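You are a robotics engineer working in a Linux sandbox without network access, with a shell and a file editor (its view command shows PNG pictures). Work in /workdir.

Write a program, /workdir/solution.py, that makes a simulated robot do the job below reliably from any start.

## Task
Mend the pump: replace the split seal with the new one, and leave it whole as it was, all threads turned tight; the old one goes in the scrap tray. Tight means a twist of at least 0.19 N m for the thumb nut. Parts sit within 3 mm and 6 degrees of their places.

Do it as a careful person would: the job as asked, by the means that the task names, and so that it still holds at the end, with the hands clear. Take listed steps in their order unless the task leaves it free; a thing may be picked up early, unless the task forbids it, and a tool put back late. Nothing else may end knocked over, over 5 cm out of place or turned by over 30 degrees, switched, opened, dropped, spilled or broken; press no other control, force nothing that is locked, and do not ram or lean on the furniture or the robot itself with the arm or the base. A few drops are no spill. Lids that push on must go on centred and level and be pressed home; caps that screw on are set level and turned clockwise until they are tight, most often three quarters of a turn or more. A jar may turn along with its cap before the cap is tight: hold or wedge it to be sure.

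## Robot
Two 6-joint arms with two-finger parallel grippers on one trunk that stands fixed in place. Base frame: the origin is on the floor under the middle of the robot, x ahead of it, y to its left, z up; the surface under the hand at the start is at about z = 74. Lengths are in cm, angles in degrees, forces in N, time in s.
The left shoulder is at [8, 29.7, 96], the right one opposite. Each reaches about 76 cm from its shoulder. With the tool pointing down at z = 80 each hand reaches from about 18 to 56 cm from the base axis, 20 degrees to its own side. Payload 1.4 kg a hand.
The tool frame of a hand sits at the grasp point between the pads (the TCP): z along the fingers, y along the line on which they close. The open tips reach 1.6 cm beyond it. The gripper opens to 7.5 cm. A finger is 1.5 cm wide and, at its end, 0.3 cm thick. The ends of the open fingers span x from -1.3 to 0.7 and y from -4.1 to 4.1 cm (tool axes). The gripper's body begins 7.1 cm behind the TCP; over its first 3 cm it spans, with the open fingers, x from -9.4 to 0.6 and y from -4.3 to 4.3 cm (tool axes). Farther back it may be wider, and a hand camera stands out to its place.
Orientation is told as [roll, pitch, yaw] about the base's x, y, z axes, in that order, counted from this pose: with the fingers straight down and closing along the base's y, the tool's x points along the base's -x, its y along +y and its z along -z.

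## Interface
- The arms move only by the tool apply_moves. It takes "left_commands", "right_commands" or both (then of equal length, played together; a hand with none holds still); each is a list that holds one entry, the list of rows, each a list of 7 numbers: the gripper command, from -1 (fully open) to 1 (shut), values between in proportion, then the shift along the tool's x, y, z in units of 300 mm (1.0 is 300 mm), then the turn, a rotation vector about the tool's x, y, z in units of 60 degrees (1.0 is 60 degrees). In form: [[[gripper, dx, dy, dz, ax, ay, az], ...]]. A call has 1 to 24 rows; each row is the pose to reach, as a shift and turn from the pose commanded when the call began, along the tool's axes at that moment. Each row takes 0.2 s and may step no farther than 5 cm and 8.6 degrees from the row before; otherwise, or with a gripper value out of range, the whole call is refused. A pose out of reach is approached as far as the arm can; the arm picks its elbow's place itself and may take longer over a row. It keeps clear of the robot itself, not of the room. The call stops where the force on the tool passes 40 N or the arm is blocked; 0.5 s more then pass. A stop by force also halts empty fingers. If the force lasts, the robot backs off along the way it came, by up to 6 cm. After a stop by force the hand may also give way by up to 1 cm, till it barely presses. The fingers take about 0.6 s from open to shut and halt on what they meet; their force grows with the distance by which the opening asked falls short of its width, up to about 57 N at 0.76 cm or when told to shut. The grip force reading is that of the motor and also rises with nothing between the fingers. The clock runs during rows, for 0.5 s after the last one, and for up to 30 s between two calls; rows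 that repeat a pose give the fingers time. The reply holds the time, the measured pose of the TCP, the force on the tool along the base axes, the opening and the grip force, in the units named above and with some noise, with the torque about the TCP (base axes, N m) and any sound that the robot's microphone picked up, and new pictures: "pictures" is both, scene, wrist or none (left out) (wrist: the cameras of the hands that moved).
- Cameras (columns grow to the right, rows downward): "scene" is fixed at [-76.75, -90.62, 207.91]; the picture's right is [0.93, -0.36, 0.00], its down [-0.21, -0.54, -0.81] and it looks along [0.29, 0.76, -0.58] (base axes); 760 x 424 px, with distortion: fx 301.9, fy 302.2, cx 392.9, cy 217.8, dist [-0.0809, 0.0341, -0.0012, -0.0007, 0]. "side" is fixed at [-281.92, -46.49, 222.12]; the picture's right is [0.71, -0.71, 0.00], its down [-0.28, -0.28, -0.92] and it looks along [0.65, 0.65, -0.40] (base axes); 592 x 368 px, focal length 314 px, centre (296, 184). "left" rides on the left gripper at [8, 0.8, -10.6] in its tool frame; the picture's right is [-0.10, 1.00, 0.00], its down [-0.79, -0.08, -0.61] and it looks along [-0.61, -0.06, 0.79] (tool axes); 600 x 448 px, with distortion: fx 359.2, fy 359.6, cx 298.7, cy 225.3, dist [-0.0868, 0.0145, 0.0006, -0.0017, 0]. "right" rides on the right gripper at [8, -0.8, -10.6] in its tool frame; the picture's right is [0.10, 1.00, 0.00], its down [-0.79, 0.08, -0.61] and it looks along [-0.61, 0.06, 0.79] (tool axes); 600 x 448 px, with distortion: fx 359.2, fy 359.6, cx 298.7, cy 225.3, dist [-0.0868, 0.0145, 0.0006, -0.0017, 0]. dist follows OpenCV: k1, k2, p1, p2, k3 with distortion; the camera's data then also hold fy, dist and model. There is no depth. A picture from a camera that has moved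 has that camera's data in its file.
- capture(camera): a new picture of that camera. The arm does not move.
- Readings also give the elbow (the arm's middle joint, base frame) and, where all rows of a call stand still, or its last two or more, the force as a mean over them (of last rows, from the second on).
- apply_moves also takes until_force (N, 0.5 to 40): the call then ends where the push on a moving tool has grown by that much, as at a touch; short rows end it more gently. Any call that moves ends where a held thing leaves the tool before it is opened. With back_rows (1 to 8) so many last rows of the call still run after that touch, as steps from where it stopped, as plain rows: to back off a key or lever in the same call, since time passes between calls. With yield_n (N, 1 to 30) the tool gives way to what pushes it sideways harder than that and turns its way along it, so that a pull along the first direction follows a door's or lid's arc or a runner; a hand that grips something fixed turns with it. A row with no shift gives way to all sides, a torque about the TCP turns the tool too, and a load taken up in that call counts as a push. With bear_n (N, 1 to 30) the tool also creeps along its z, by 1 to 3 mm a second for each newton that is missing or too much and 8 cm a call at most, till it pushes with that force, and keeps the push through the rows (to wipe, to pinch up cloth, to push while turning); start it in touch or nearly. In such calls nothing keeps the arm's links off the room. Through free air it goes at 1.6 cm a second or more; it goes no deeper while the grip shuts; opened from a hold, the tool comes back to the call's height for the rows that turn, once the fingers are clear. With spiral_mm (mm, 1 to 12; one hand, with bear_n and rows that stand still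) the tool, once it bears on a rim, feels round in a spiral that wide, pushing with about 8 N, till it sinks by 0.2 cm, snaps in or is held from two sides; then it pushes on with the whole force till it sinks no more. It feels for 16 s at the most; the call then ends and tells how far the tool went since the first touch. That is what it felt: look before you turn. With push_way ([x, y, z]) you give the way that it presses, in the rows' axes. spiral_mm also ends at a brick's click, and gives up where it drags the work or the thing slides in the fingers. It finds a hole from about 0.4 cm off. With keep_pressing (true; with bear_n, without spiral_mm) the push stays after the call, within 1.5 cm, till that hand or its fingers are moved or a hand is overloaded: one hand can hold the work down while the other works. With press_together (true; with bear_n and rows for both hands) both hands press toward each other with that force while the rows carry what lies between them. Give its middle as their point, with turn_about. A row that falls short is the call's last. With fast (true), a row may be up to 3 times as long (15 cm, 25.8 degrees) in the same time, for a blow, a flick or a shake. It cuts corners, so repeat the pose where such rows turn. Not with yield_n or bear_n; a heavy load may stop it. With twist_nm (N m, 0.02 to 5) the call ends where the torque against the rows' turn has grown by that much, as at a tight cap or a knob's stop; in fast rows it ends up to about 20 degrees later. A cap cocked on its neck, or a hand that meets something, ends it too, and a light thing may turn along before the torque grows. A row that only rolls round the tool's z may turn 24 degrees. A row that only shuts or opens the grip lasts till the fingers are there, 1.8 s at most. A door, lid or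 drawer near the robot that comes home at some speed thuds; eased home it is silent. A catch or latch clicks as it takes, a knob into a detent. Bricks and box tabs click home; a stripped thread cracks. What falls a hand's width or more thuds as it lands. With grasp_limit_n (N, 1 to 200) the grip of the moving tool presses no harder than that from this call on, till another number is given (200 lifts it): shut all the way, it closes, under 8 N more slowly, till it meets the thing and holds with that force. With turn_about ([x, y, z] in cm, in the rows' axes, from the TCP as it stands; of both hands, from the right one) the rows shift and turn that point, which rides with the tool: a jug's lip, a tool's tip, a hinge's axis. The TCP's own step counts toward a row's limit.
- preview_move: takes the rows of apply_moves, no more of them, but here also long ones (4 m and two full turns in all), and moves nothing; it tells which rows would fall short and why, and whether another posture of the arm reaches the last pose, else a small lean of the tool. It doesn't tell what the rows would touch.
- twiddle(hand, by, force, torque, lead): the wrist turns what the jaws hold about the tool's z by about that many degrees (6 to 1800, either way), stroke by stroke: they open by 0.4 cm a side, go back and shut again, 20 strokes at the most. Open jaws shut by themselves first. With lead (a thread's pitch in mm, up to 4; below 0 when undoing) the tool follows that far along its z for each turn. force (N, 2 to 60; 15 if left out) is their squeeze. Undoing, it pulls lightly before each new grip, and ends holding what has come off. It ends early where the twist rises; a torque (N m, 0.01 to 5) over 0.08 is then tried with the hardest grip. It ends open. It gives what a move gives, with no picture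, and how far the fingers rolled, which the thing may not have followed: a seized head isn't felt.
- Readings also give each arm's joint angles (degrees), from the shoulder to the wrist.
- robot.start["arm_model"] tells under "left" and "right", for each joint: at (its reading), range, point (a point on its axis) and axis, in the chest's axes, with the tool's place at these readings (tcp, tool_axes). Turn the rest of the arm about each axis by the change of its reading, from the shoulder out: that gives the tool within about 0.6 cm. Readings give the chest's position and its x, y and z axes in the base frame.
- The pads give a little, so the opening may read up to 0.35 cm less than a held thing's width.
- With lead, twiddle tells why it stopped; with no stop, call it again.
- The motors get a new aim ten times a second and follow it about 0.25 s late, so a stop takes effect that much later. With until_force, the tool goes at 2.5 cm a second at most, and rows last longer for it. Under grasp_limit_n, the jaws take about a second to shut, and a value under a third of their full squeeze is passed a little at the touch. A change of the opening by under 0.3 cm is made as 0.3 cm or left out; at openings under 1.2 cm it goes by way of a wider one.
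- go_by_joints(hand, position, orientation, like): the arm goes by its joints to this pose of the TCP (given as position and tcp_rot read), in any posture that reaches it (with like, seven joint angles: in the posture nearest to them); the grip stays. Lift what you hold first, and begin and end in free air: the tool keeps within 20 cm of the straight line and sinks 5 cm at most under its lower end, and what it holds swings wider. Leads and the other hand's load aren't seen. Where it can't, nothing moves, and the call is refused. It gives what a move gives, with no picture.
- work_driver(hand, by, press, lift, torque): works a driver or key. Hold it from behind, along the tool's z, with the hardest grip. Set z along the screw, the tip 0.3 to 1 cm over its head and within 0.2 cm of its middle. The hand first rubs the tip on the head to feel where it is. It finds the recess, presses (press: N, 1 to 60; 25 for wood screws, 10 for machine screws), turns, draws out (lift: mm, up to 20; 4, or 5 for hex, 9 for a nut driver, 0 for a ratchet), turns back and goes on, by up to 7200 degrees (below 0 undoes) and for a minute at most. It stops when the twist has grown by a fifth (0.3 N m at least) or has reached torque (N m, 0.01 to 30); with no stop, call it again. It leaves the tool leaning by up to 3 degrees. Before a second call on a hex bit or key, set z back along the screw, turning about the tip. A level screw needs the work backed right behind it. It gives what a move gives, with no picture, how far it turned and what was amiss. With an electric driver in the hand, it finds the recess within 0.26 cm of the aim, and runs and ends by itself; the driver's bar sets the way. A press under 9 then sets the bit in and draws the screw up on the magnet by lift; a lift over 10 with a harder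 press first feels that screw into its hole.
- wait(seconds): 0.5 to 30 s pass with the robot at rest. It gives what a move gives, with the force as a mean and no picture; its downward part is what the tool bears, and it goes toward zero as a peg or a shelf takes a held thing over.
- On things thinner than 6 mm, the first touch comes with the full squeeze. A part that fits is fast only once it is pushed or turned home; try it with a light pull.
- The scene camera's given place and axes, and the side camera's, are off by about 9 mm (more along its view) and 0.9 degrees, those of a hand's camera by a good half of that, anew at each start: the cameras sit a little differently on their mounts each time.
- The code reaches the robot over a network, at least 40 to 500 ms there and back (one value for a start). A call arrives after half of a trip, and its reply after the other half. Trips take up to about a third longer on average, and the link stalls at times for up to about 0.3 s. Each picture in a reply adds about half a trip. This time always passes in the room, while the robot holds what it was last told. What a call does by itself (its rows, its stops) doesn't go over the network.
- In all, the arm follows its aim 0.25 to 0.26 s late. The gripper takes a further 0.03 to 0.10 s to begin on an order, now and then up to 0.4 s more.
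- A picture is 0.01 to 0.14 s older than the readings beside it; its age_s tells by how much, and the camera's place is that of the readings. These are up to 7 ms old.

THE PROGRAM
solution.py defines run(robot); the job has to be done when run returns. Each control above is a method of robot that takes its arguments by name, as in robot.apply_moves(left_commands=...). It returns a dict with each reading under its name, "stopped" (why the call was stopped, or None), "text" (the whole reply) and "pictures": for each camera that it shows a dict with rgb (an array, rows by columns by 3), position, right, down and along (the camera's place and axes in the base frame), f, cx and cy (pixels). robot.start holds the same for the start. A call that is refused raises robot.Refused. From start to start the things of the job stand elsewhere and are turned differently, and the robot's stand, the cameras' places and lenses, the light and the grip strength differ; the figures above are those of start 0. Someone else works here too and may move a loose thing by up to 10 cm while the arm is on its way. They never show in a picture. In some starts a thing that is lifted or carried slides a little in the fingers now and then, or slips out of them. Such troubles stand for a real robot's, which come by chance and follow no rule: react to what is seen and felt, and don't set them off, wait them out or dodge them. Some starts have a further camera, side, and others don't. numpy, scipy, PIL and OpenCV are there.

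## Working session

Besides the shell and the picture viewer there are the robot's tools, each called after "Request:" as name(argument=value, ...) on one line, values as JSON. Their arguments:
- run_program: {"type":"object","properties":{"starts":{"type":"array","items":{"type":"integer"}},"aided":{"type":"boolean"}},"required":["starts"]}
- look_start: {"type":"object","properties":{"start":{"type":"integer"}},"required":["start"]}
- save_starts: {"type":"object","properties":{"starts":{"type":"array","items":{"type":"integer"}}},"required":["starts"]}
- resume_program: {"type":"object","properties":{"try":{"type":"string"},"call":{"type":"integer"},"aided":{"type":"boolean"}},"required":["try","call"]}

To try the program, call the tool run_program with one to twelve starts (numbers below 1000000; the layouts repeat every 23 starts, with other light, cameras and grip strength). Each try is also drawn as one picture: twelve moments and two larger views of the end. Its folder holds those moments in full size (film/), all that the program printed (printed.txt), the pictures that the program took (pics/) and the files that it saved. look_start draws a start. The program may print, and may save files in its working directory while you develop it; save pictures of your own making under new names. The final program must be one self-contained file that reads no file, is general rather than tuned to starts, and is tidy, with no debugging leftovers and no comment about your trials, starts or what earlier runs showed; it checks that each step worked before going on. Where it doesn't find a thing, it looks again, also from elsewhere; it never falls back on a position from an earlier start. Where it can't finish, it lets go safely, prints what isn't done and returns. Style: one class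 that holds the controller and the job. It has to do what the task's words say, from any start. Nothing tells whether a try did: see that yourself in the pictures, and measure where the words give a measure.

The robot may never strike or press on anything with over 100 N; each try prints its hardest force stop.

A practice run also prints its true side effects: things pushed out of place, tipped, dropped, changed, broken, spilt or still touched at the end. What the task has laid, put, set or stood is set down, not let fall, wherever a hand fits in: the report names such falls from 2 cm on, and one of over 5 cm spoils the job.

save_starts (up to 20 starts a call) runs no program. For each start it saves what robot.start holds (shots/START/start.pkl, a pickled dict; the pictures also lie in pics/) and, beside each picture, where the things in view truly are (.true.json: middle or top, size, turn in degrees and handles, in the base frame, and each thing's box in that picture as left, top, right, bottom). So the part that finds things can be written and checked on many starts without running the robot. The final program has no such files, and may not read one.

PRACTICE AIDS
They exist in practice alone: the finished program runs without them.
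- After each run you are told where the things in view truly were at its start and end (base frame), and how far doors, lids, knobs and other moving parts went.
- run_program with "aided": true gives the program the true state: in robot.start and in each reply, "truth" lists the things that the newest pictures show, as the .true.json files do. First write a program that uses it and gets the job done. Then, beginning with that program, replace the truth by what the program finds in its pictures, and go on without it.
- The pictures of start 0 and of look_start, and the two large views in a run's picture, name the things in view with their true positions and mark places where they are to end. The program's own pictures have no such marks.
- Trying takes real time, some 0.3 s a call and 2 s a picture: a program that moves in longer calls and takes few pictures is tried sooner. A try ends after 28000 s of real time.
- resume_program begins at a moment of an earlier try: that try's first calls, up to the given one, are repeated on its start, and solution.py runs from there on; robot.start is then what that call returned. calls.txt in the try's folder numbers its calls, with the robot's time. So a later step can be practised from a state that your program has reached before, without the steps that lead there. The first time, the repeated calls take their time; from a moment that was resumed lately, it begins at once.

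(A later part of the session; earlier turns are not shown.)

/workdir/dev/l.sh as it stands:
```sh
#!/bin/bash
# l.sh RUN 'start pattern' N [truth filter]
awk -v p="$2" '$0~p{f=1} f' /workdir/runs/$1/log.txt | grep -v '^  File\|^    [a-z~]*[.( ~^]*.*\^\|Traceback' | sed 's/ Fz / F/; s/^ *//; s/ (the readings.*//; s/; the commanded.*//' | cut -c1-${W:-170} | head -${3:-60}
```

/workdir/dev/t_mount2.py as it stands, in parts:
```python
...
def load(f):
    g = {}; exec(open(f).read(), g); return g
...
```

```bash
cd /workdir && grep -n "def hand_points" -A14 dev/p1_geom.py; grep -n "def footprint" -A8 dev/p1_geom.py; W=140 dev/l.sh 045_start6 '>> cylinder: hand -> pump' 60
```

```text
279:def hand_points(width):
280-    """Points on the underside of the fingers, the gripper's body, the wrist and the camera."""
281-    rim = polyline(np.vstack([FINGER_OUTER[::-1], FINGER_INNER, [(-8.8, 0, -5.3)]]))[::2, :3] * (1, 0, 1)
282-    thickness = np.interp(rim[:, 2], (-5.3, -2, 0, 1.6), (2.5, 1.1, 0.55, 0.3))
283-    finger = np.vstack([rim + np.outer(thickness * share, (0, 1, 0)) for share in (0, 0.5, 1)])
284-    body = [(x, y, -6.3) for x in np.linspace(-9.4, 0.6, 9) for y in np.linspace(-4.3, 4.3, 8)]
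285-    camera = [(x, y, -10.6 + 0.77 * (x - 8)) for x in np.linspace(6, 10, 5) for y in np.linspace(-3, 3, 6)]
286-    strut = segment((0.6, 0, -10), (6, 0, -11))[::4, :3]
287-    return np.vstack([*fingers(finger, width), body, camera, strut, contour(5, -14)[::6, :3] - (4.4, 0, 0)])
288-
289-
290-# ---------------------------------------------------------------- pictures
291-
292-# Hue, its tolerance and the least saturation, on OpenCV's scales.
293-COLOURS = {'orange': (15, 10, 85), 'blue': (109, 10, 160), 'red': (177, 8, 120)}
252:def footprint(shape):
253-    return np.vstack([carry(solid.at, contour(solid.radius, solid.ends[0], solid.half)[::3, :3]) for solid in shape])
254-
255-
256-def clearance(points, solid):
257-    """How near the points come to the prism when they are lowered straight from above."""
258-    reach = np.abs(solid.at[:3, :3]) @ np.r_[solid.half + solid.radius, np.ptp(solid.ends) / 2]
259-    middle = carry(solid.at, (0, 0, np.mean(solid.ends)))
260-    if solid.at[2, 2] > 0.9:
>> cylinder: hand -> pump call 313 t 615.7 left
sits 18.25 -0.07 -0.02 10.09 F-6.2 w 1.12 v120 r0.60/782
held -7.77 -0.03 6.47 -0.54 -0.44 -0.13 0.63 F-4.4 w 1.12 v121 r0.56/438
held 0.13 0.09 6.48 -0.17 -0.14 -0.17 0.68 F-5.1 w 1.12 v122 r0.51/400
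sits 18.08 -0.07 -0.06 10.09 F-5.1 w 1.12 v122 r0.51/400
held 0.35 0.01 5.93 -0.21 -0.37 -0.05 0.68 F-1.3 w 1.12 v123 r0.51/397
line 0.02 -0.12 0 0.93 F-1.3 w 1.12 v123 r0.51/397
held 0.48 -0.14 5.92 -0.59 -0.77 0.04 0.69 F-4.1 w 1.12 v124 r0.51/399
line -0.12 0.04 0 0.92 F-4.1 w 1.12 v124 r0.51/399
held 0.08 0.06 5.9 -0.09 -0.03 0.11 0.69 F-4.0 w 1.12 v125 r0.52/408
line 0.27 -0.16 0 0.9 F-4.0 w 1.12 v125 r0.52/408
held 0.47 -0.14 5.95 -0.58 -0.57 0.09 0.67 F-2.9 w 1.12 v126 r0.51/401
line -0.1 0.03 0 0.95 F-2.9 w 1.12 v126 r0.51/401
held -0.11 0.1 4.91 0.29 1.15 0.07 0.72 F0.4 w 1.12 v127 r0.53/413
held -0.13 0.11 4.93 0.37 1.54 0.08 0.72 F0.6 w 1.12 v128 r0.52/412
held -0.07 0.09 4.91 0.4 1.64 0.09 0.72 F3.1 w 1.12 v129 r0.51/409
sits 17.89 -0.06 -0.08 10.1 F-3.5 w 1.12 v129 r0.51/409
held 0.14 0.09 5.73 0.08 -0.06 -0.32 0.71 F-4.0 w 1.12 v130 r0.52/409
line 0.3 -0.18 0 0.73 F-4.0 w 1.12 v130 r0.52/409
held 0.25 0.03 5.73 -0.24 -0.26 -0.35 0.7 F-3.5 w 1.12 v131 r0.53/403
line 0.19 -0.12 0 0.73 F-3.5 w 1.12 v131 r0.53/403
held 0.34 -0.03 5.7 -0.2 -0.51 -0.42 0.71 F-4.4 w 1.12 v132 r0.49/402
line 0.08 -0.05 0 0.7 F-4.4 w 1.12 v132 r0.49/402
held -0.07 0.14 4.9 0.33 0.93 -0.41 0.72 F-1.3 w 1.12 v133 r0.51/410
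held -0.08 0.16 4.95 0.52 1.35 -0.45 0.72 F0.1 w 1.12 v134 r0.52/408
held 0 0.15 4.9 0.48 1.49 -0.37 0.72 F1.1 w 1.12 v135 r0.52/408
sits 17.77 -0.05 -0.1 10.09 F-3.9 w 1.12 v135 r0.52/408
held 0.19 0 5.77 -0.1 -0.17 -0.13 0.71 F-3.3 w 1.12 v136 r0.51/408
line -0.04 -0.09 0 0.77 F-3.3 w 1.12 v136 r0.51/408
held 0.24 -0.03 5.7 -0.3 -0.3 -0.1 0.72 F-3.2 w 1.12 v137 r0.52/405
line -0.11 -0.05 0 0.7 F-3.2 w 1.12 v137 r0.52/405
held 0.01 0.01 5.71 -0.31 0.14 -0.14 0.71 F-4.2 w 1.12 v138 r0.53/406
line 0.13 -0.09 0 0.71 F-4.2 w 1.12 v138 r0.53/406
held 0.25 -0.11 5.74 -0.42 -0.3 -0.14 0.71 F-3.8 w 1.12 v139 r0.53/405
line -0.11 0.03 0 0.74 F-3.8 w 1.12 v139 r0.53/405
held -0.14 0.06 4.88 -0.05 1.11 -0.08 0.71 F-1.9 w 1.12 v140 r0.53/414
held -0.14 0.06 4.91 0.05 1.36 -0.06 0.71 F0.5 w 1.12 v141 r0.55/414
held -0.09 0.01 4.88 0.12 1.36 -0.17 0.72 F3.1 w 1.12 v142 r0.52/414
sits 17.69 -0.05 -0.11 10.09 F-5.3 w 1.12 v142 r0.52/414
held -0.07 0.17 5.77 0.41 0.31 0.02 0.72 F-4.2 w 1.12 v143 r0.48/407
line 0.38 -0.26 0 0.77 F-4.2 w 1.12 v143 r0.48/407
held 0.26 -0.16 5.74 -0.47 -0.18 0 0.72 F-3.5 w 1.12 v144 r0.52/407
line 0.03 0.08 0 0.74 F-3.5 w 1.12 v144 r0.52/407
held -0.2 0 4.92 0.09 1.23 0.01 0.71 F0.2 w 1.12 v145 r0.52/418
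held -0.17 0 4.91 0.08 1.33 -0.13 0.71 F1.0 w 1.12 v146 r0.52/418
held -0.14 -0.02 4.9 0.16 1.49 -0.14 0.7 F1.3 w 1.12 v147 r0.50/417
Setback: the cylinder does not go on.
truth new 0,0,3.7; cylin 0.1,-0.1,9.3 t2; pisto 0.3,-0.2,12 t3; yoke 5.9,16.1,0.5 y-90; nut -4,26.1,0.8; nut -4.2,20.3,0.8; split -7.6,-8.7,
held -7.92 0.39 8.26 0.73 0.28 -0.4 0.63 F-2.6 w 1.12 v149 r0.54/465
truth new 0,0,3.7; cylin -8.2,0.6,11.7 t3; pisto -8,0.5,14.4 t4; yoke 5.9,16.1,0.5 y-90; nut -4,26.1,0.8; nut -4.2,20.3,0.8; split -7.6,-8.7
>> cylinder: hand -> pump call 374 t 708.1 left
sits 17.83 -0.05 -0.1 10.07 F-2.6 w 1.12 v149 r0.54/465
held -7.81 0.27 6.61 0.17 -0.2 -0.53 0.64 F-2.5 w 1.12 v150 r0.57/441
held -0.09 0.12 6.46 -0.15 0.06 -0.46 0.68 F-6.1 w 1.12 v151 r0.53/407
sits 17.81 -0.04 -0.12 10.06 F-6.1 w 1.12 v151 r0.53/407
held 0.21 0.17 5.86 0.17 -0.43 -0.69 0.71 F-1.5 w 1.12 v152 r0.54/405
line 0.13 -0.27 0 0.86 F-1.5 w 1.12 v152 r0.54/405
held -0.04 0 5.94 0.25 1.64 -0.79 0.73 F-3.2 w 1.12 v153 r0.51/405
line 0.41 -0.11 0 0.94 F-3.2 w 1.12 v153 r0.51/405
held 0.14 -0.02 5.98 0.28 1.49 -0.73 0.72 F-4.0 w 1.12 v154 r0.50/384
```

```bash
cd /workdir && W=140 dev/l.sh 045_start12 '>> yoke: hand -> pump' 45; echo; grep -B14 -A6 "Setback: the pump is not" runs/045_start13/log.txt | cut -c1-150
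```

```text
>> yoke: hand -> pump call 387 t 569.4 left
sits 20.77 -0.01 0.04 0.99 F-2.7 w 3.38 v138 r0.54/268
held -0.1 -0.29 16.72 0.15 0.29 -0.13 0.87 F0.0 w 3.38 v139 r0.45/248
held -0.18 -0.02 15.95 0.24 0.17 -0.1 0.85 F0.6 w 3.38 v140 r0.49/260
sits 20.95 0 0.02 0.98 F0.6 w 3.38 v140 r0.49/260
held 0.05 -0.07 14.89 0.17 -0.31 -0.09 0.85 F1.0 w 3.38 v141 r0.54/227
line 0.08 0.05 0.09 0.89 F1.0 w 3.38 v141 r0.54/227
held 0.16 -0.03 14.84 0.53 -0.57 0.16 0.86 F-1.4 w 3.38 v142 r0.53/234
line -0.04 0.01 -0.15 0.84 F-1.4 w 3.38 v142 r0.53/234
held -0.01 -0.18 13.5 0.39 1.58 0 0.8 F-0.8 w 3.38 v143 r0.46/290
held 0.02 -0.13 11.91 -0.05 0.15 0.06 0.81 F1.0 w 3.38 v144 r0.49/345
held 0.03 -0.1 11.77 0.13 0.23 0.2 0.78 F4.8 w 3.38 v145 r0.46/341
yoke 0.04 -0.12 11.9 1.72 0 0.2 0.74 F-1.9 w 5.19 v146 r0.49/344
Setback: the yoke does not go down.
truth new 0,0.1,3.8 t1; cylin 0,0,7.5 t1; pisto -0.1,0.1,10.2; yoke 0,0,12.2 y-91 t1; split -9.9,-7.9,0.5; block 0,0,7 y-91
truth new 0,0.1,3.8 t1; cylin 0,0,7.5 t1; pisto -0.1,0.1,10.2; yoke 0,0,12.2 y-91 t1; split -9.9,-7.9,0.5; block 0,0,7 y-91
>> yoke: loose -> pump call 407 t 587.3 left
held 0.02 -0.22 11.62 1.46 -0.57 0.61 0.75 F5.3 w 3.37 v151 r0.48/348
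yoke 0 -0.18 11.82 1.82 -0.11 0.52 0.66 F-0.8 w 5.17 v152 r0.45/361
truth new 0,0.1,3.7 t1; cylin 0,0,7.4 t1; pisto -0.1,0,10.2; yoke 0,0,12.1 y-91 t1; split -9.9,-7.9,0.5; block 0,0,7 y-91
>> right nut: board -> pump call 419 t 598.5 left
locate right nut -8.72 20.43 0 -0.1 -0.08 -59.75 0.52 73 F1.8 w 4.78 v153 r0.60/362
locate right nut -8.71 20.49 0.05 -0.07 0.04 -59.75 0.47 74 F1.1 w 4.78 v154 r0.61/340
pick -0.01 0.12 -1.37 F1.1 w 4.78 v154 r0.61/340
locate right nut -8.75 20.58 0.09 0 0.04 -59.75 0.51 76 F3.0 w 4.78 v155 r0.60/312
pick 0.01 0.13 0.06 F3.0 w 4.78 v155 r0.60/312
held -8.81 20.6 2.45 0.48 1.1 -59.77 0.56 F-1.7 w 2.45 v156 r0.58/186
truth new 0,0.1,3.7 t1; cylin 0,0,7.4 t1; pisto -0.1,0,10.2; yoke 0,0,12.1 y-91 t1; nut -8.9,26.7,0.8; nut -8.6,20.8,3.1; split -9.9,-7.9,0.
>> right nut: hand -> pump call 428 t 608.4 left
sits 21.5 0.22 0 1.02 F-1.7 w 2.45 v156 r0.58/186
held 0.02 -4.44 16.36 -0.12 0.35 -0.04 0.68 F1.3 w 2.45 v157 r0.63/622
sits 22.12 0.26 0 0.99 F1.3 w 2.45 v157 r0.63/622
held -0.15 -4.32 14.86 0.09 0.4 0.12 0.72 F0.8 w 2.45 v158 r0.63/701
line 0.27 -0.22 0 0.86 F0.8 w 2.45 v158 r0.63/701
held 0.07 -4.44 14.87 -0.51 0.36 0.26 0.77 F-1.1 w 2.45 v159 r0.65/673
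line 0.05 -0.1 0 0.87 F-1.1 w 2.45 v159 r0.65/673
held 0.05 -4.46 14.89 -0.52 0.47 0.28 0.78 F-0.5 w 2.45 v160 r0.65/674
line 0.06 -0.08 0 0.89 F-0.5 w 2.45 v160 r0.65/674
held 0.25 -4.58 14.93 -0.92 0.28 0.33 0.77 F0.1 w 2.45 v161 r0.64/650
line -0.13 0.03 0 0.93 F0.1 w 2.45 v161 r0.64/650
held -0.09 -4.47 14.87 -0.67 1 0.32 0.77 F-0.6 w 2.45 v162 r0.64/689
line 0.21 -0.08 0 0.87 F-0.6 w 2.45 v162 r0.64/689
held 0.16 -4.55 14.93 -0.88 0.51 0.32 0.79 F0.5 w 2.45 v163 r0.65/655
line -0.04 0.01 0 0.93 F0.5 w 2.45 v163 r0.65/655
held 0 -4.5 13.83 -0.43 2.01 0.26 0.66 F1.1 w 2.45 v164 r0.63/707

    held 0.12 -0.7 17.11 0.79 0.56 -0.45 0.81 Fz -0.1 w 3.35 v99 X0.39/136
    strained 0.1 0.17 -0.06 -1.45 0.57 0.33 0.7 Fz 1.1 w 3.35 v100 X0.57/101
    held -0.19 -0.62 15.96 1.49 -0.47 -0.11 0.8 Fz 1.1 w 3.35 v100 X0.57/101
    sits 20.13 -0.02 -0.05 1.13 Fz 1.1 w 3.35 v100 X0.57/101
    strained -0.03 0.09 -0.08 -0.45 0.78 0.75 0.59 Fz 0.3 w 3.35 v101 X0.57/109
    held -0.09 -0.32 15.07 0.23 -1.07 -0.21 0.8 Fz 0.3 w 3.35 v101 X0.57/109
    line 0.27 0.27 0.22 1.07 Fz 0.3 w 3.35 v101 X0.57/109
    strained 0.1 0.04 0.18 0.7 -1.01 -1.68 0.36 Fz -1.8 w 3.35 v102 X0.37/114
    held 0.64 0.28 14.74 -0.19 0.23 2.88 0.83 Fz -1.8 w 3.35 v102 X0.37/114
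    line -0.52 -0.32 -2.88 0.74 Fz -1.8 w 3.35 v102 X0.37/114
    strained 0.03 0.03 -0.14 -0.63 0.24 -0.26 0.55 Fz -1.5 w 3.35 v103 X0.54/125
    held -0.17 -0.28 15.1 0.15 -0.07 -1.24 0.79 Fz -1.5 w 3.35 v103 X0.54/125
    line 0.35 0.24 1.24 1.1 Fz -1.5 w 3.35 v103 X0.54/125
    strained 0.11 -0.02 -0.07 0.75 -1.55 -1.34 0.34 Fz -0.2 w 3.35 v104 X0.39/111
Setback: the pump is not where it was.
     truth new -0.1,-0.1,3.7; cylin -0.1,0,7.5; pisto 0,0,10.2; yoke 0.4,0.1,15.4 y-91 t1; split -9.4,-7.3,0.5; block 0,0,7 y-90
    held -10.7 2.84 20.55 0.43 0.78 74.46 0.86 Fz 0.4 w 3.35 v107 r0.49/307
     truth new -0.1,-0.1,3.7; cylin -0.1,0,7.5; pisto 0,0,10.2; yoke -10.9,3,21.2 y-16 t1; split -9.4,-7.3,0.5; block 0,0,7 y-90
>> yoke: hand -> pump call 276 t 456.3 left
    sits 20.09 -0.02 -0.04 1.14 Fz 0.4 w 3.35 v107 r0.49/307
    strained 0.3 0.14 -0.17 -0.12 -1.19 -1.92 0.58 Fz -1.8 w 3.35 v108 X0.42/144
```

```bash
cd /workdir && cat dev/show.py | head -20; python3 dev/show.py 045_start13 2 1.0 all 100 102; cp pics/s.png pics/s1.png; python3 dev/show.py 045_start12 2 1.0 all 140 141; python3 -c "
from PIL import Image
a=Image.open('pics/s1.png');b=Image.open('pics/s.png');c=Image.new('RGB',(a.width,a.height+b.height));c.paste(a,(0,0));c.paste(b,(0,a.height));c.save('pics/s.png')"
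for r in 041_start1 041_start10 041_start15 041_start3 041_start5 045_start6 045_start11 045_start12 045_start13 045_start16 045_start17; do echo "== $r"; W=120 dev/l.sh $r '>> cylinder: hand -> pump' 400 | awk '/^line/{l=$2" "$3; f=1; n=0; next} /^held/{if(f&&$4<5.3){if(!n++)printf "\n  L %s: ", l; printf "(%s %s %s | %s %s) ",$2,$3,$4,$5,$6}} /^piston/{print ""; exit}' | cut -c1-160; done
```

```text
import sys,pickle,numpy as np,cv2,glob
# show.py run cols scale crop(u0,u1,v0,v1|all) ids... ; rotated upright
run,cols,sc,crop=sys.argv[1],int(sys.argv[2]),float(sys.argv[3]),sys.argv[4]
ids=[]
for a in sys.argv[5:]:
    ids+=list(range(int(a.split('-')[0]),int(a.split('-')[1])+1)) if '-' in a else [int(a)]
u0,u1,v0,v1=(0,600,0,448) if crop=='all' else map(int,crop.split(','))
ims=[]
for k in ids:
    try: d=pickle.load(open(f'runs/{run}/v{k:03d}.pkl','rb'))
    except FileNotFoundError: continue
    im=cv2.resize(np.ascontiguousarray(cv2.imdecode(d['png'],1)[v0:v1,u0:u1,::-1]),None,fx=sc,fy=sc,interpolation=cv2.INTER_CUBIC if sc>1 else cv2.INTER_AREA)
    import os
    for uv,q,Q in ([] if os.environ.get('RAW') else d['fits']):
        for p,a in zip(uv,q):
            x,y=((p-(u0,v0)+.5)*sc-.5).round().astype(int)
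            if 0<=x<im.shape[1] and 0<=y<im.shape[0]: im[y:y+1+(sc>1.5),x:x+1+(sc>1.5)]=(0,255,0) if a>.3 else (0,0,255)
    im=np.ascontiguousarray(im[::-1,::-1]);cv2.putText(im,str(k),(3,14),0,.5,(0,255,255),1);ims.append(im)
while len(ims)%cols: ims.append(ims[0]*0)
cv2.imwrite('pics/s.png',np.vstack([np.hstack(ims[i:i+cols]) for i in range(0,len(ims),cols)]))
== 041_start1

  L 0 -0.08: (0.04 0.05 4.48 | 0.19 1.13) 
== 041_start10

  L 0.03 0.05: (-0.09 0 4.68 | 0.52 0.63) (-0.04 -0.02 4.26 | 0.44 0.81) 
== 041_start15

  L 0.05 -0.08: (-0.52 0.08 4.99 | 0.35 2.82) 
  L 0 0.02: (-0.04 0.02 4.44 | 1.4 0.86) 
== 041_start3

  L -0.07 0.06: (-0.05 0.05 4.66 | 0.62 0.52) (0 0.03 4.23 | 0.75 0.81) 
== 041_start5

  L -0.35 -0.04: (-0.42 0.02 4.89 | 0 0.8) (-0.42 0 4.9 | 0.02 0.75) (-0.41 -0.01 4.88 | 0.2 0.9) 
  L 0 -0.01: (-0.02 0 4.13 | -0.36 0.82) 
== 045_start6

  L -0.1 0.03: (-0.11 0.1 4.91 | 0.29 1.15) (-0.13 0.11 4.93 | 0.37 1.54) (-0.07 0.09 4.91 | 0.4 1.64) 
  L 0.08 -0.05: (-0.07 0.14 4.9 | 0.33 0.93) (-0.08 0.16 4.95 | 0.52 1.35) (0 0.15 4.9 | 0.48 1.49) 
  L -0.11 0.03: (-0.14 0.06 4.88 | -0.05 1.11) (-0.14 0.06 4.91 | 0.05 1.36) (-0.09 0.01 4.88 | 0.12 1.36) 
  L 0.03 0.08: (-0.2 0 4.92 | 0.09 1.23) (-0.17 0 4.91 | 0.08 1.33) (-0.14 -0.02 4.9 | 0.16 1.49) 
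  L -0.11 0.04: (-0.04 0.01 4.46 | 0.88 2.9) 
== 045_start11

  L -0.15 -0.02: (-0.15 0.07 5.12 | -0.36 0.16) 
  L -0.02 0.01: (-0.09 0.02 4.64 | -0.63 -0.17) (0 0.02 4.39 | -0.85 -0.14) 
== 045_start12

  L 0.03 0.01: (-0.04 -0.03 4.45 | -0.39 0.44) 
== 045_start13

  L -0.01 0.04: (-0.06 0.04 4.41 | 0.02 1.1) 
== 045_start16

  L 0.07 -0.01: (-0.48 0.09 5 | 0.27 2.88) (-0.47 0.09 5.01 | 0.37 3.13) (-0.47 0.12 5 | 0.41 3.2) 
  L -0.03 -0.06: (0.06 0 4.33 | -0.02 0.39) 
== 045_start17

  L 0.02 -0.06: (-0.22 0.23 4.93 | 0.64 0.88) (-0.22 0.02 4.22 | 0.34 1.62) 
```

View /workdir/pics/s.png

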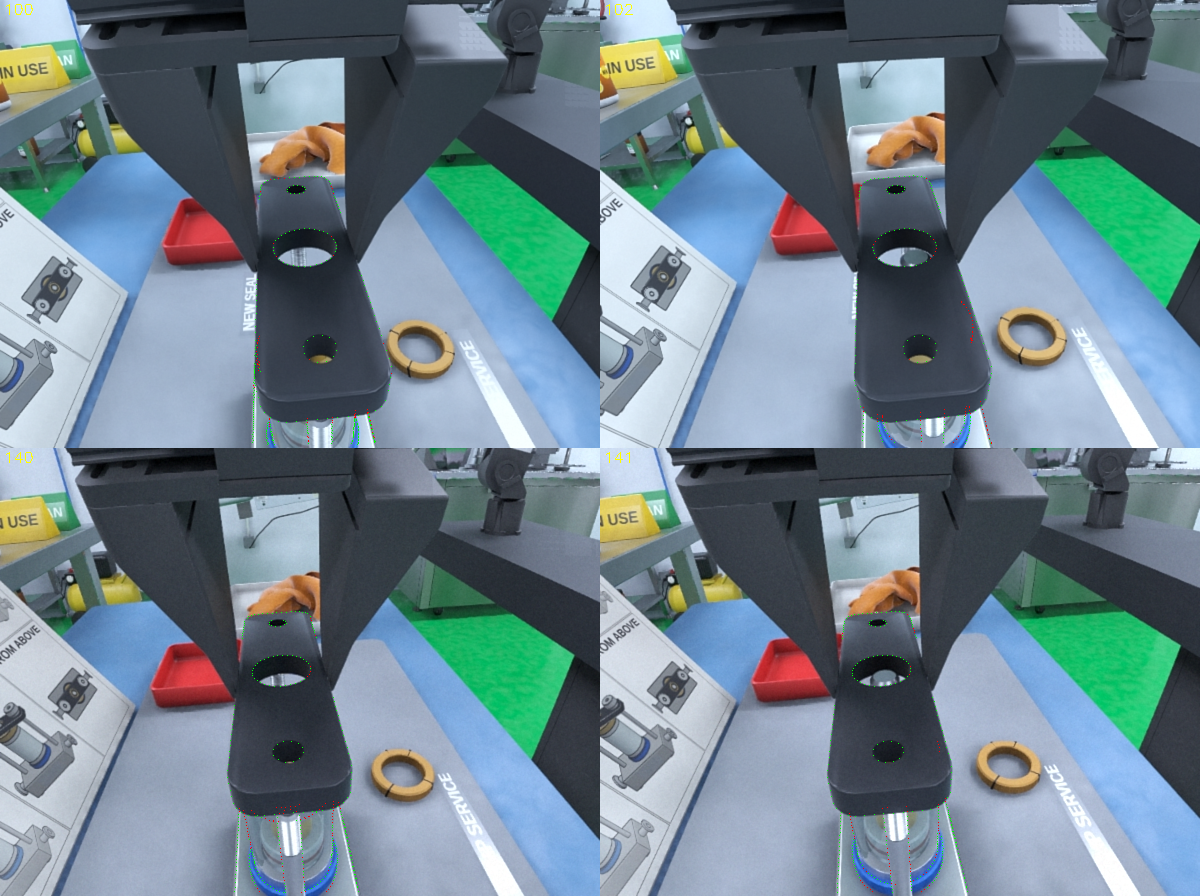

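```bash
cd /workdir && W=120 dev/l.sh 045_start6 '>> cylinder: hand -> pump call 374' 34 | tail -26; python3 - <<'E'
import pickle,glob
print(sorted((round(pickle.load(open(f,'rb'))['pictures']['left']['f']),int(f.split('/')[1])) for f in glob.glob('shots/*/start.pkl')))
import numpy as np
last=None
for f in sorted(glob.glob('runs/045_start6/v*.pkl')):
    d=pickle.load(open(f,'rb'))
    for t in d['meta']['truth'] or []:
        if t['name']=='valve block':
            c=np.array(t['centre'])
            if last is None or np.linalg.norm(c-last)>.15: print(f[-8:],c,t.get('yaw')); last=c
E
```

```text
line 0.41 -0.11 0 0.94 F-3.2 w 1.12 v153 r0.51/405
held 0.14 -0.02 5.98 0.28 1.49 -0.73 0.72 F-4.0 w 1.12 v154 r0.50/384
line 0.24 -0.09 0 0.98 F-4.0 w 1.12 v154 r0.50/384
held 0.18 -0.07 5.97 0.3 1.32 -0.81 0.71 F-4.9 w 1.12 v155 r0.52/385
line 0.2 -0.04 0 0.97 F-4.9 w 1.12 v155 r0.52/385
held 0.51 -0.15 6.02 0.04 0.82 -0.76 0.72 F-3.7 w 1.12 v156 r0.53/364
line -0.11 0.04 0 1.02 F-3.7 w 1.12 v156 r0.53/364
held -0.04 0.01 4.46 0.88 2.9 -0.79 0.72 F-4.4 w 1.12 v157 r0.51/402
piston -0.08 -0.05 3.97 F3.9 w 1.12 v157 r0.51/402
piston -0.14 -0.07 3.92 F7.8 w 1.12 v157 r0.51/402
piston -0.29 -0.1 3.81 F12.7 w 1.12 v157 r0.51/402
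cylinder 0.02 0 4.2 0.04 -0.98 0 0.68 F-1.2 w 3.03 v158 r0.52/404
cylinder 0 0 4.18 -0.33 -0.73 0 0.69 F-1.0 w 3.03 v159 r0.51/287
truth new 0,0,3.7; cylin -0.1,0,7.4 t1; pisto -0.1,0,10.2; yoke 5.9,16.1,0.5 y-90; nut -4,26.1,0.8; nut -4.2,20.3,0.8; s
>> yoke: board -> pump call 398 t 743.7 left
v160 reg True q 0.57 n 274 step [ 0.72 -0.31  0.09 -0.    0.01  0.93]
locate yoke 5.32 16.29 0 0.03 0.04 1.6 0.85 186 F1.7 w 5.51 v160 r0.57/274
locate yoke 5.34 16.2 0 0.12 0 1.54 0.83 186 F0.2 w 5.51 v161 r0.51/172
pick -0.3 -0.36 -1.57 F0.2 w 5.51 v161 r0.51/172
locate yoke 5.32 16.2 -0.04 0.16 0.03 1.57 0.77 186 F1.3 w 5.51 v162 X0.68/105
pick -0.18 -0.17 -0.05 F1.3 w 5.51 v162 X0.68/105
held 5.62 16.36 2.14 -0.35 0.49 1.31 0.81 F-2.8 w 3.37 v163 X0.46/127
truth new 0,0,3.7; cylin -0.1,0,7.4 t1; pisto -0.1,0,10.2; yoke 6.3,16.1,2.5 y-91 t1; nut -4,26.1,0.8; nut -4.2,20.3,0.8
>> yoke: hand -> pump call 407 t 758.9 left
sits 20.38 0 0.16 1.01 F-2.8 w 3.37 v163 X0.46/127
strained 0.04 -0.15 -0.02 -0.82 0.04 -0.15 0.63 F0.6 w 3.37 v164 X0.61/148
[(359, 0), (359, 1), (359, 2), (359, 3), (359, 4), (359, 5), (359, 6), (359, 7), (359, 8), (359, 9), (359, 10), (359, 11), (359, 12), (359, 13), (359, 14), (359, 15), (359, 16), (359, 17), (359, 18), (359, 19)]
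v001.pkl [44.  16.  81.8] -90.0
v088.pkl [42.2 16.9 81.8] -92.0
```

```bash
cd /workdir && python3 - <<'E'
import pickle,glob,numpy as np
np.set_printoptions(precision=2,suppress=True)
for r in sorted(glob.glob('runs/04[15]_start*')):
    c=[];m=None
    for f in sorted(glob.glob(r+'/v*.pkl')):
        d=pickle.load(open(f,'rb'))
        if d['meta']['arm']=='left':
            m=d['meta']['mount']; K=[d.get(k) for k in ('f','fx','cx','cy','focal','centre') if d.get(k) is not None]; break
    print(r[5:],m[:3,3],m[:3,2],K, [k for k in d if k not in('png','fits','meta')][:0])
print([k for k in d])
E
for r in 041_start1 041_start10 041_start15 041_start3 041_start5 045_start6 045_start11 045_start12 045_start13 045_start16 045_start17; do echo -n "$r "; W=120 dev/l.sh $r '>> yoke: hand -> pump' 400 | awk '/^line/{printf "%s ", $NF} />> right nut/{print ""; exit}' | cut -c1-160; done
```

```text
041_start1 [  7.95   0.91 -10.7 ] [-0.61 -0.06  0.79] [array([359.2, 359.6]), array([298.7, 225.3])] []
041_start10 [  8.4    0.79 -10.56] [-0.61 -0.06  0.79] [array([359.2, 359.6]), array([298.7, 225.3])] []
041_start15 [ 7.6   1.14 -9.82] [-0.61 -0.06  0.79] [array([359.2, 359.6]), array([298.7, 225.3])] []
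041_start3 [  7.93   0.98 -10.12] [-0.61 -0.06  0.79] [array([359.2, 359.6]), array([298.7, 225.3])] []
041_start5 [  7.4    0.78 -10.37] [-0.61 -0.06  0.79] [array([359.2, 359.6]), array([298.7, 225.3])] []
041_start7 [  8.41   1.12 -10.5 ] [-0.61 -0.06  0.79] [array([359.2, 359.6]), array([298.7, 225.3])] []
045_start11 [  8.06   0.68 -10.6 ] [-0.61 -0.06  0.79] [array([359.2, 359.6]), array([298.7, 225.3])] []
045_start12 [  8.49   0.11 -10.14] [-0.61 -0.06  0.79] [array([359.2, 359.6]), array([298.7, 225.3])] []
045_start13 [ 7.17  0.85 -9.79] [-0.61 -0.06  0.79] [array([359.2, 359.6]), array([298.7, 225.3])] []
045_start16 [  8.14   0.81 -11.74] [-0.61 -0.06  0.79] [array([359.2, 359.6]), array([298.7, 225.3])] []
045_start17 [  7.49   0.92 -10.21] [-0.61 -0.06  0.79] [array([359.2, 359.6]), array([298.7, 225.3])] []
045_start6 [  7.45   0.43 -10.39] [-0.61 -0.07  0.79] [array([359.2, 359.6]), array([298.7, 225.3])] []
045_start7 [  8.43   1.11 -10.54] [-0.61 -0.06  0.79] [array([359.2, 359.6]), array([298.7, 225.3])] []
045_start8 [  7.97   1.05 -10.47] [-0.61 -0.06  0.79] [array([359.2, 359.6]), array([298.7, 225.3])] []
['focal', 'centre', 'dist', 'pose', 'k', 'meta', 'png', 'fits']
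041_start1 r0.47/249 r0.43/225 r0.52/240 r0.44/223 
041_start10 r0.54/266 r0.53/269 r0.60/257 
041_start15 r0.50/227 r0.47/216 
041_start3 r0.52/252 r0.49/238 r0.48/257 r0.49/250 
041_start5 r0.47/177 r0.41/156 r0.43/158 
045_start6 r0.53/167 r0.51/165 r0.51/160 
045_start11 r0.44/225 r0.42/216 r0.42/213 
045_start12 r0.54/227 r0.53/234 
045_start13 X0.57/109 X0.37/114 X0.54/125 X0.56/130 X0.43/125 X0.42/128 X0.53/149 X0.51/112 X0.72/60 X0.52/108 X0.51/122 
045_start16 r0.50/234 r0.44/219 r0.45/227 r0.44/226 r0.48/227 
045_start17 r0.52/188 
```

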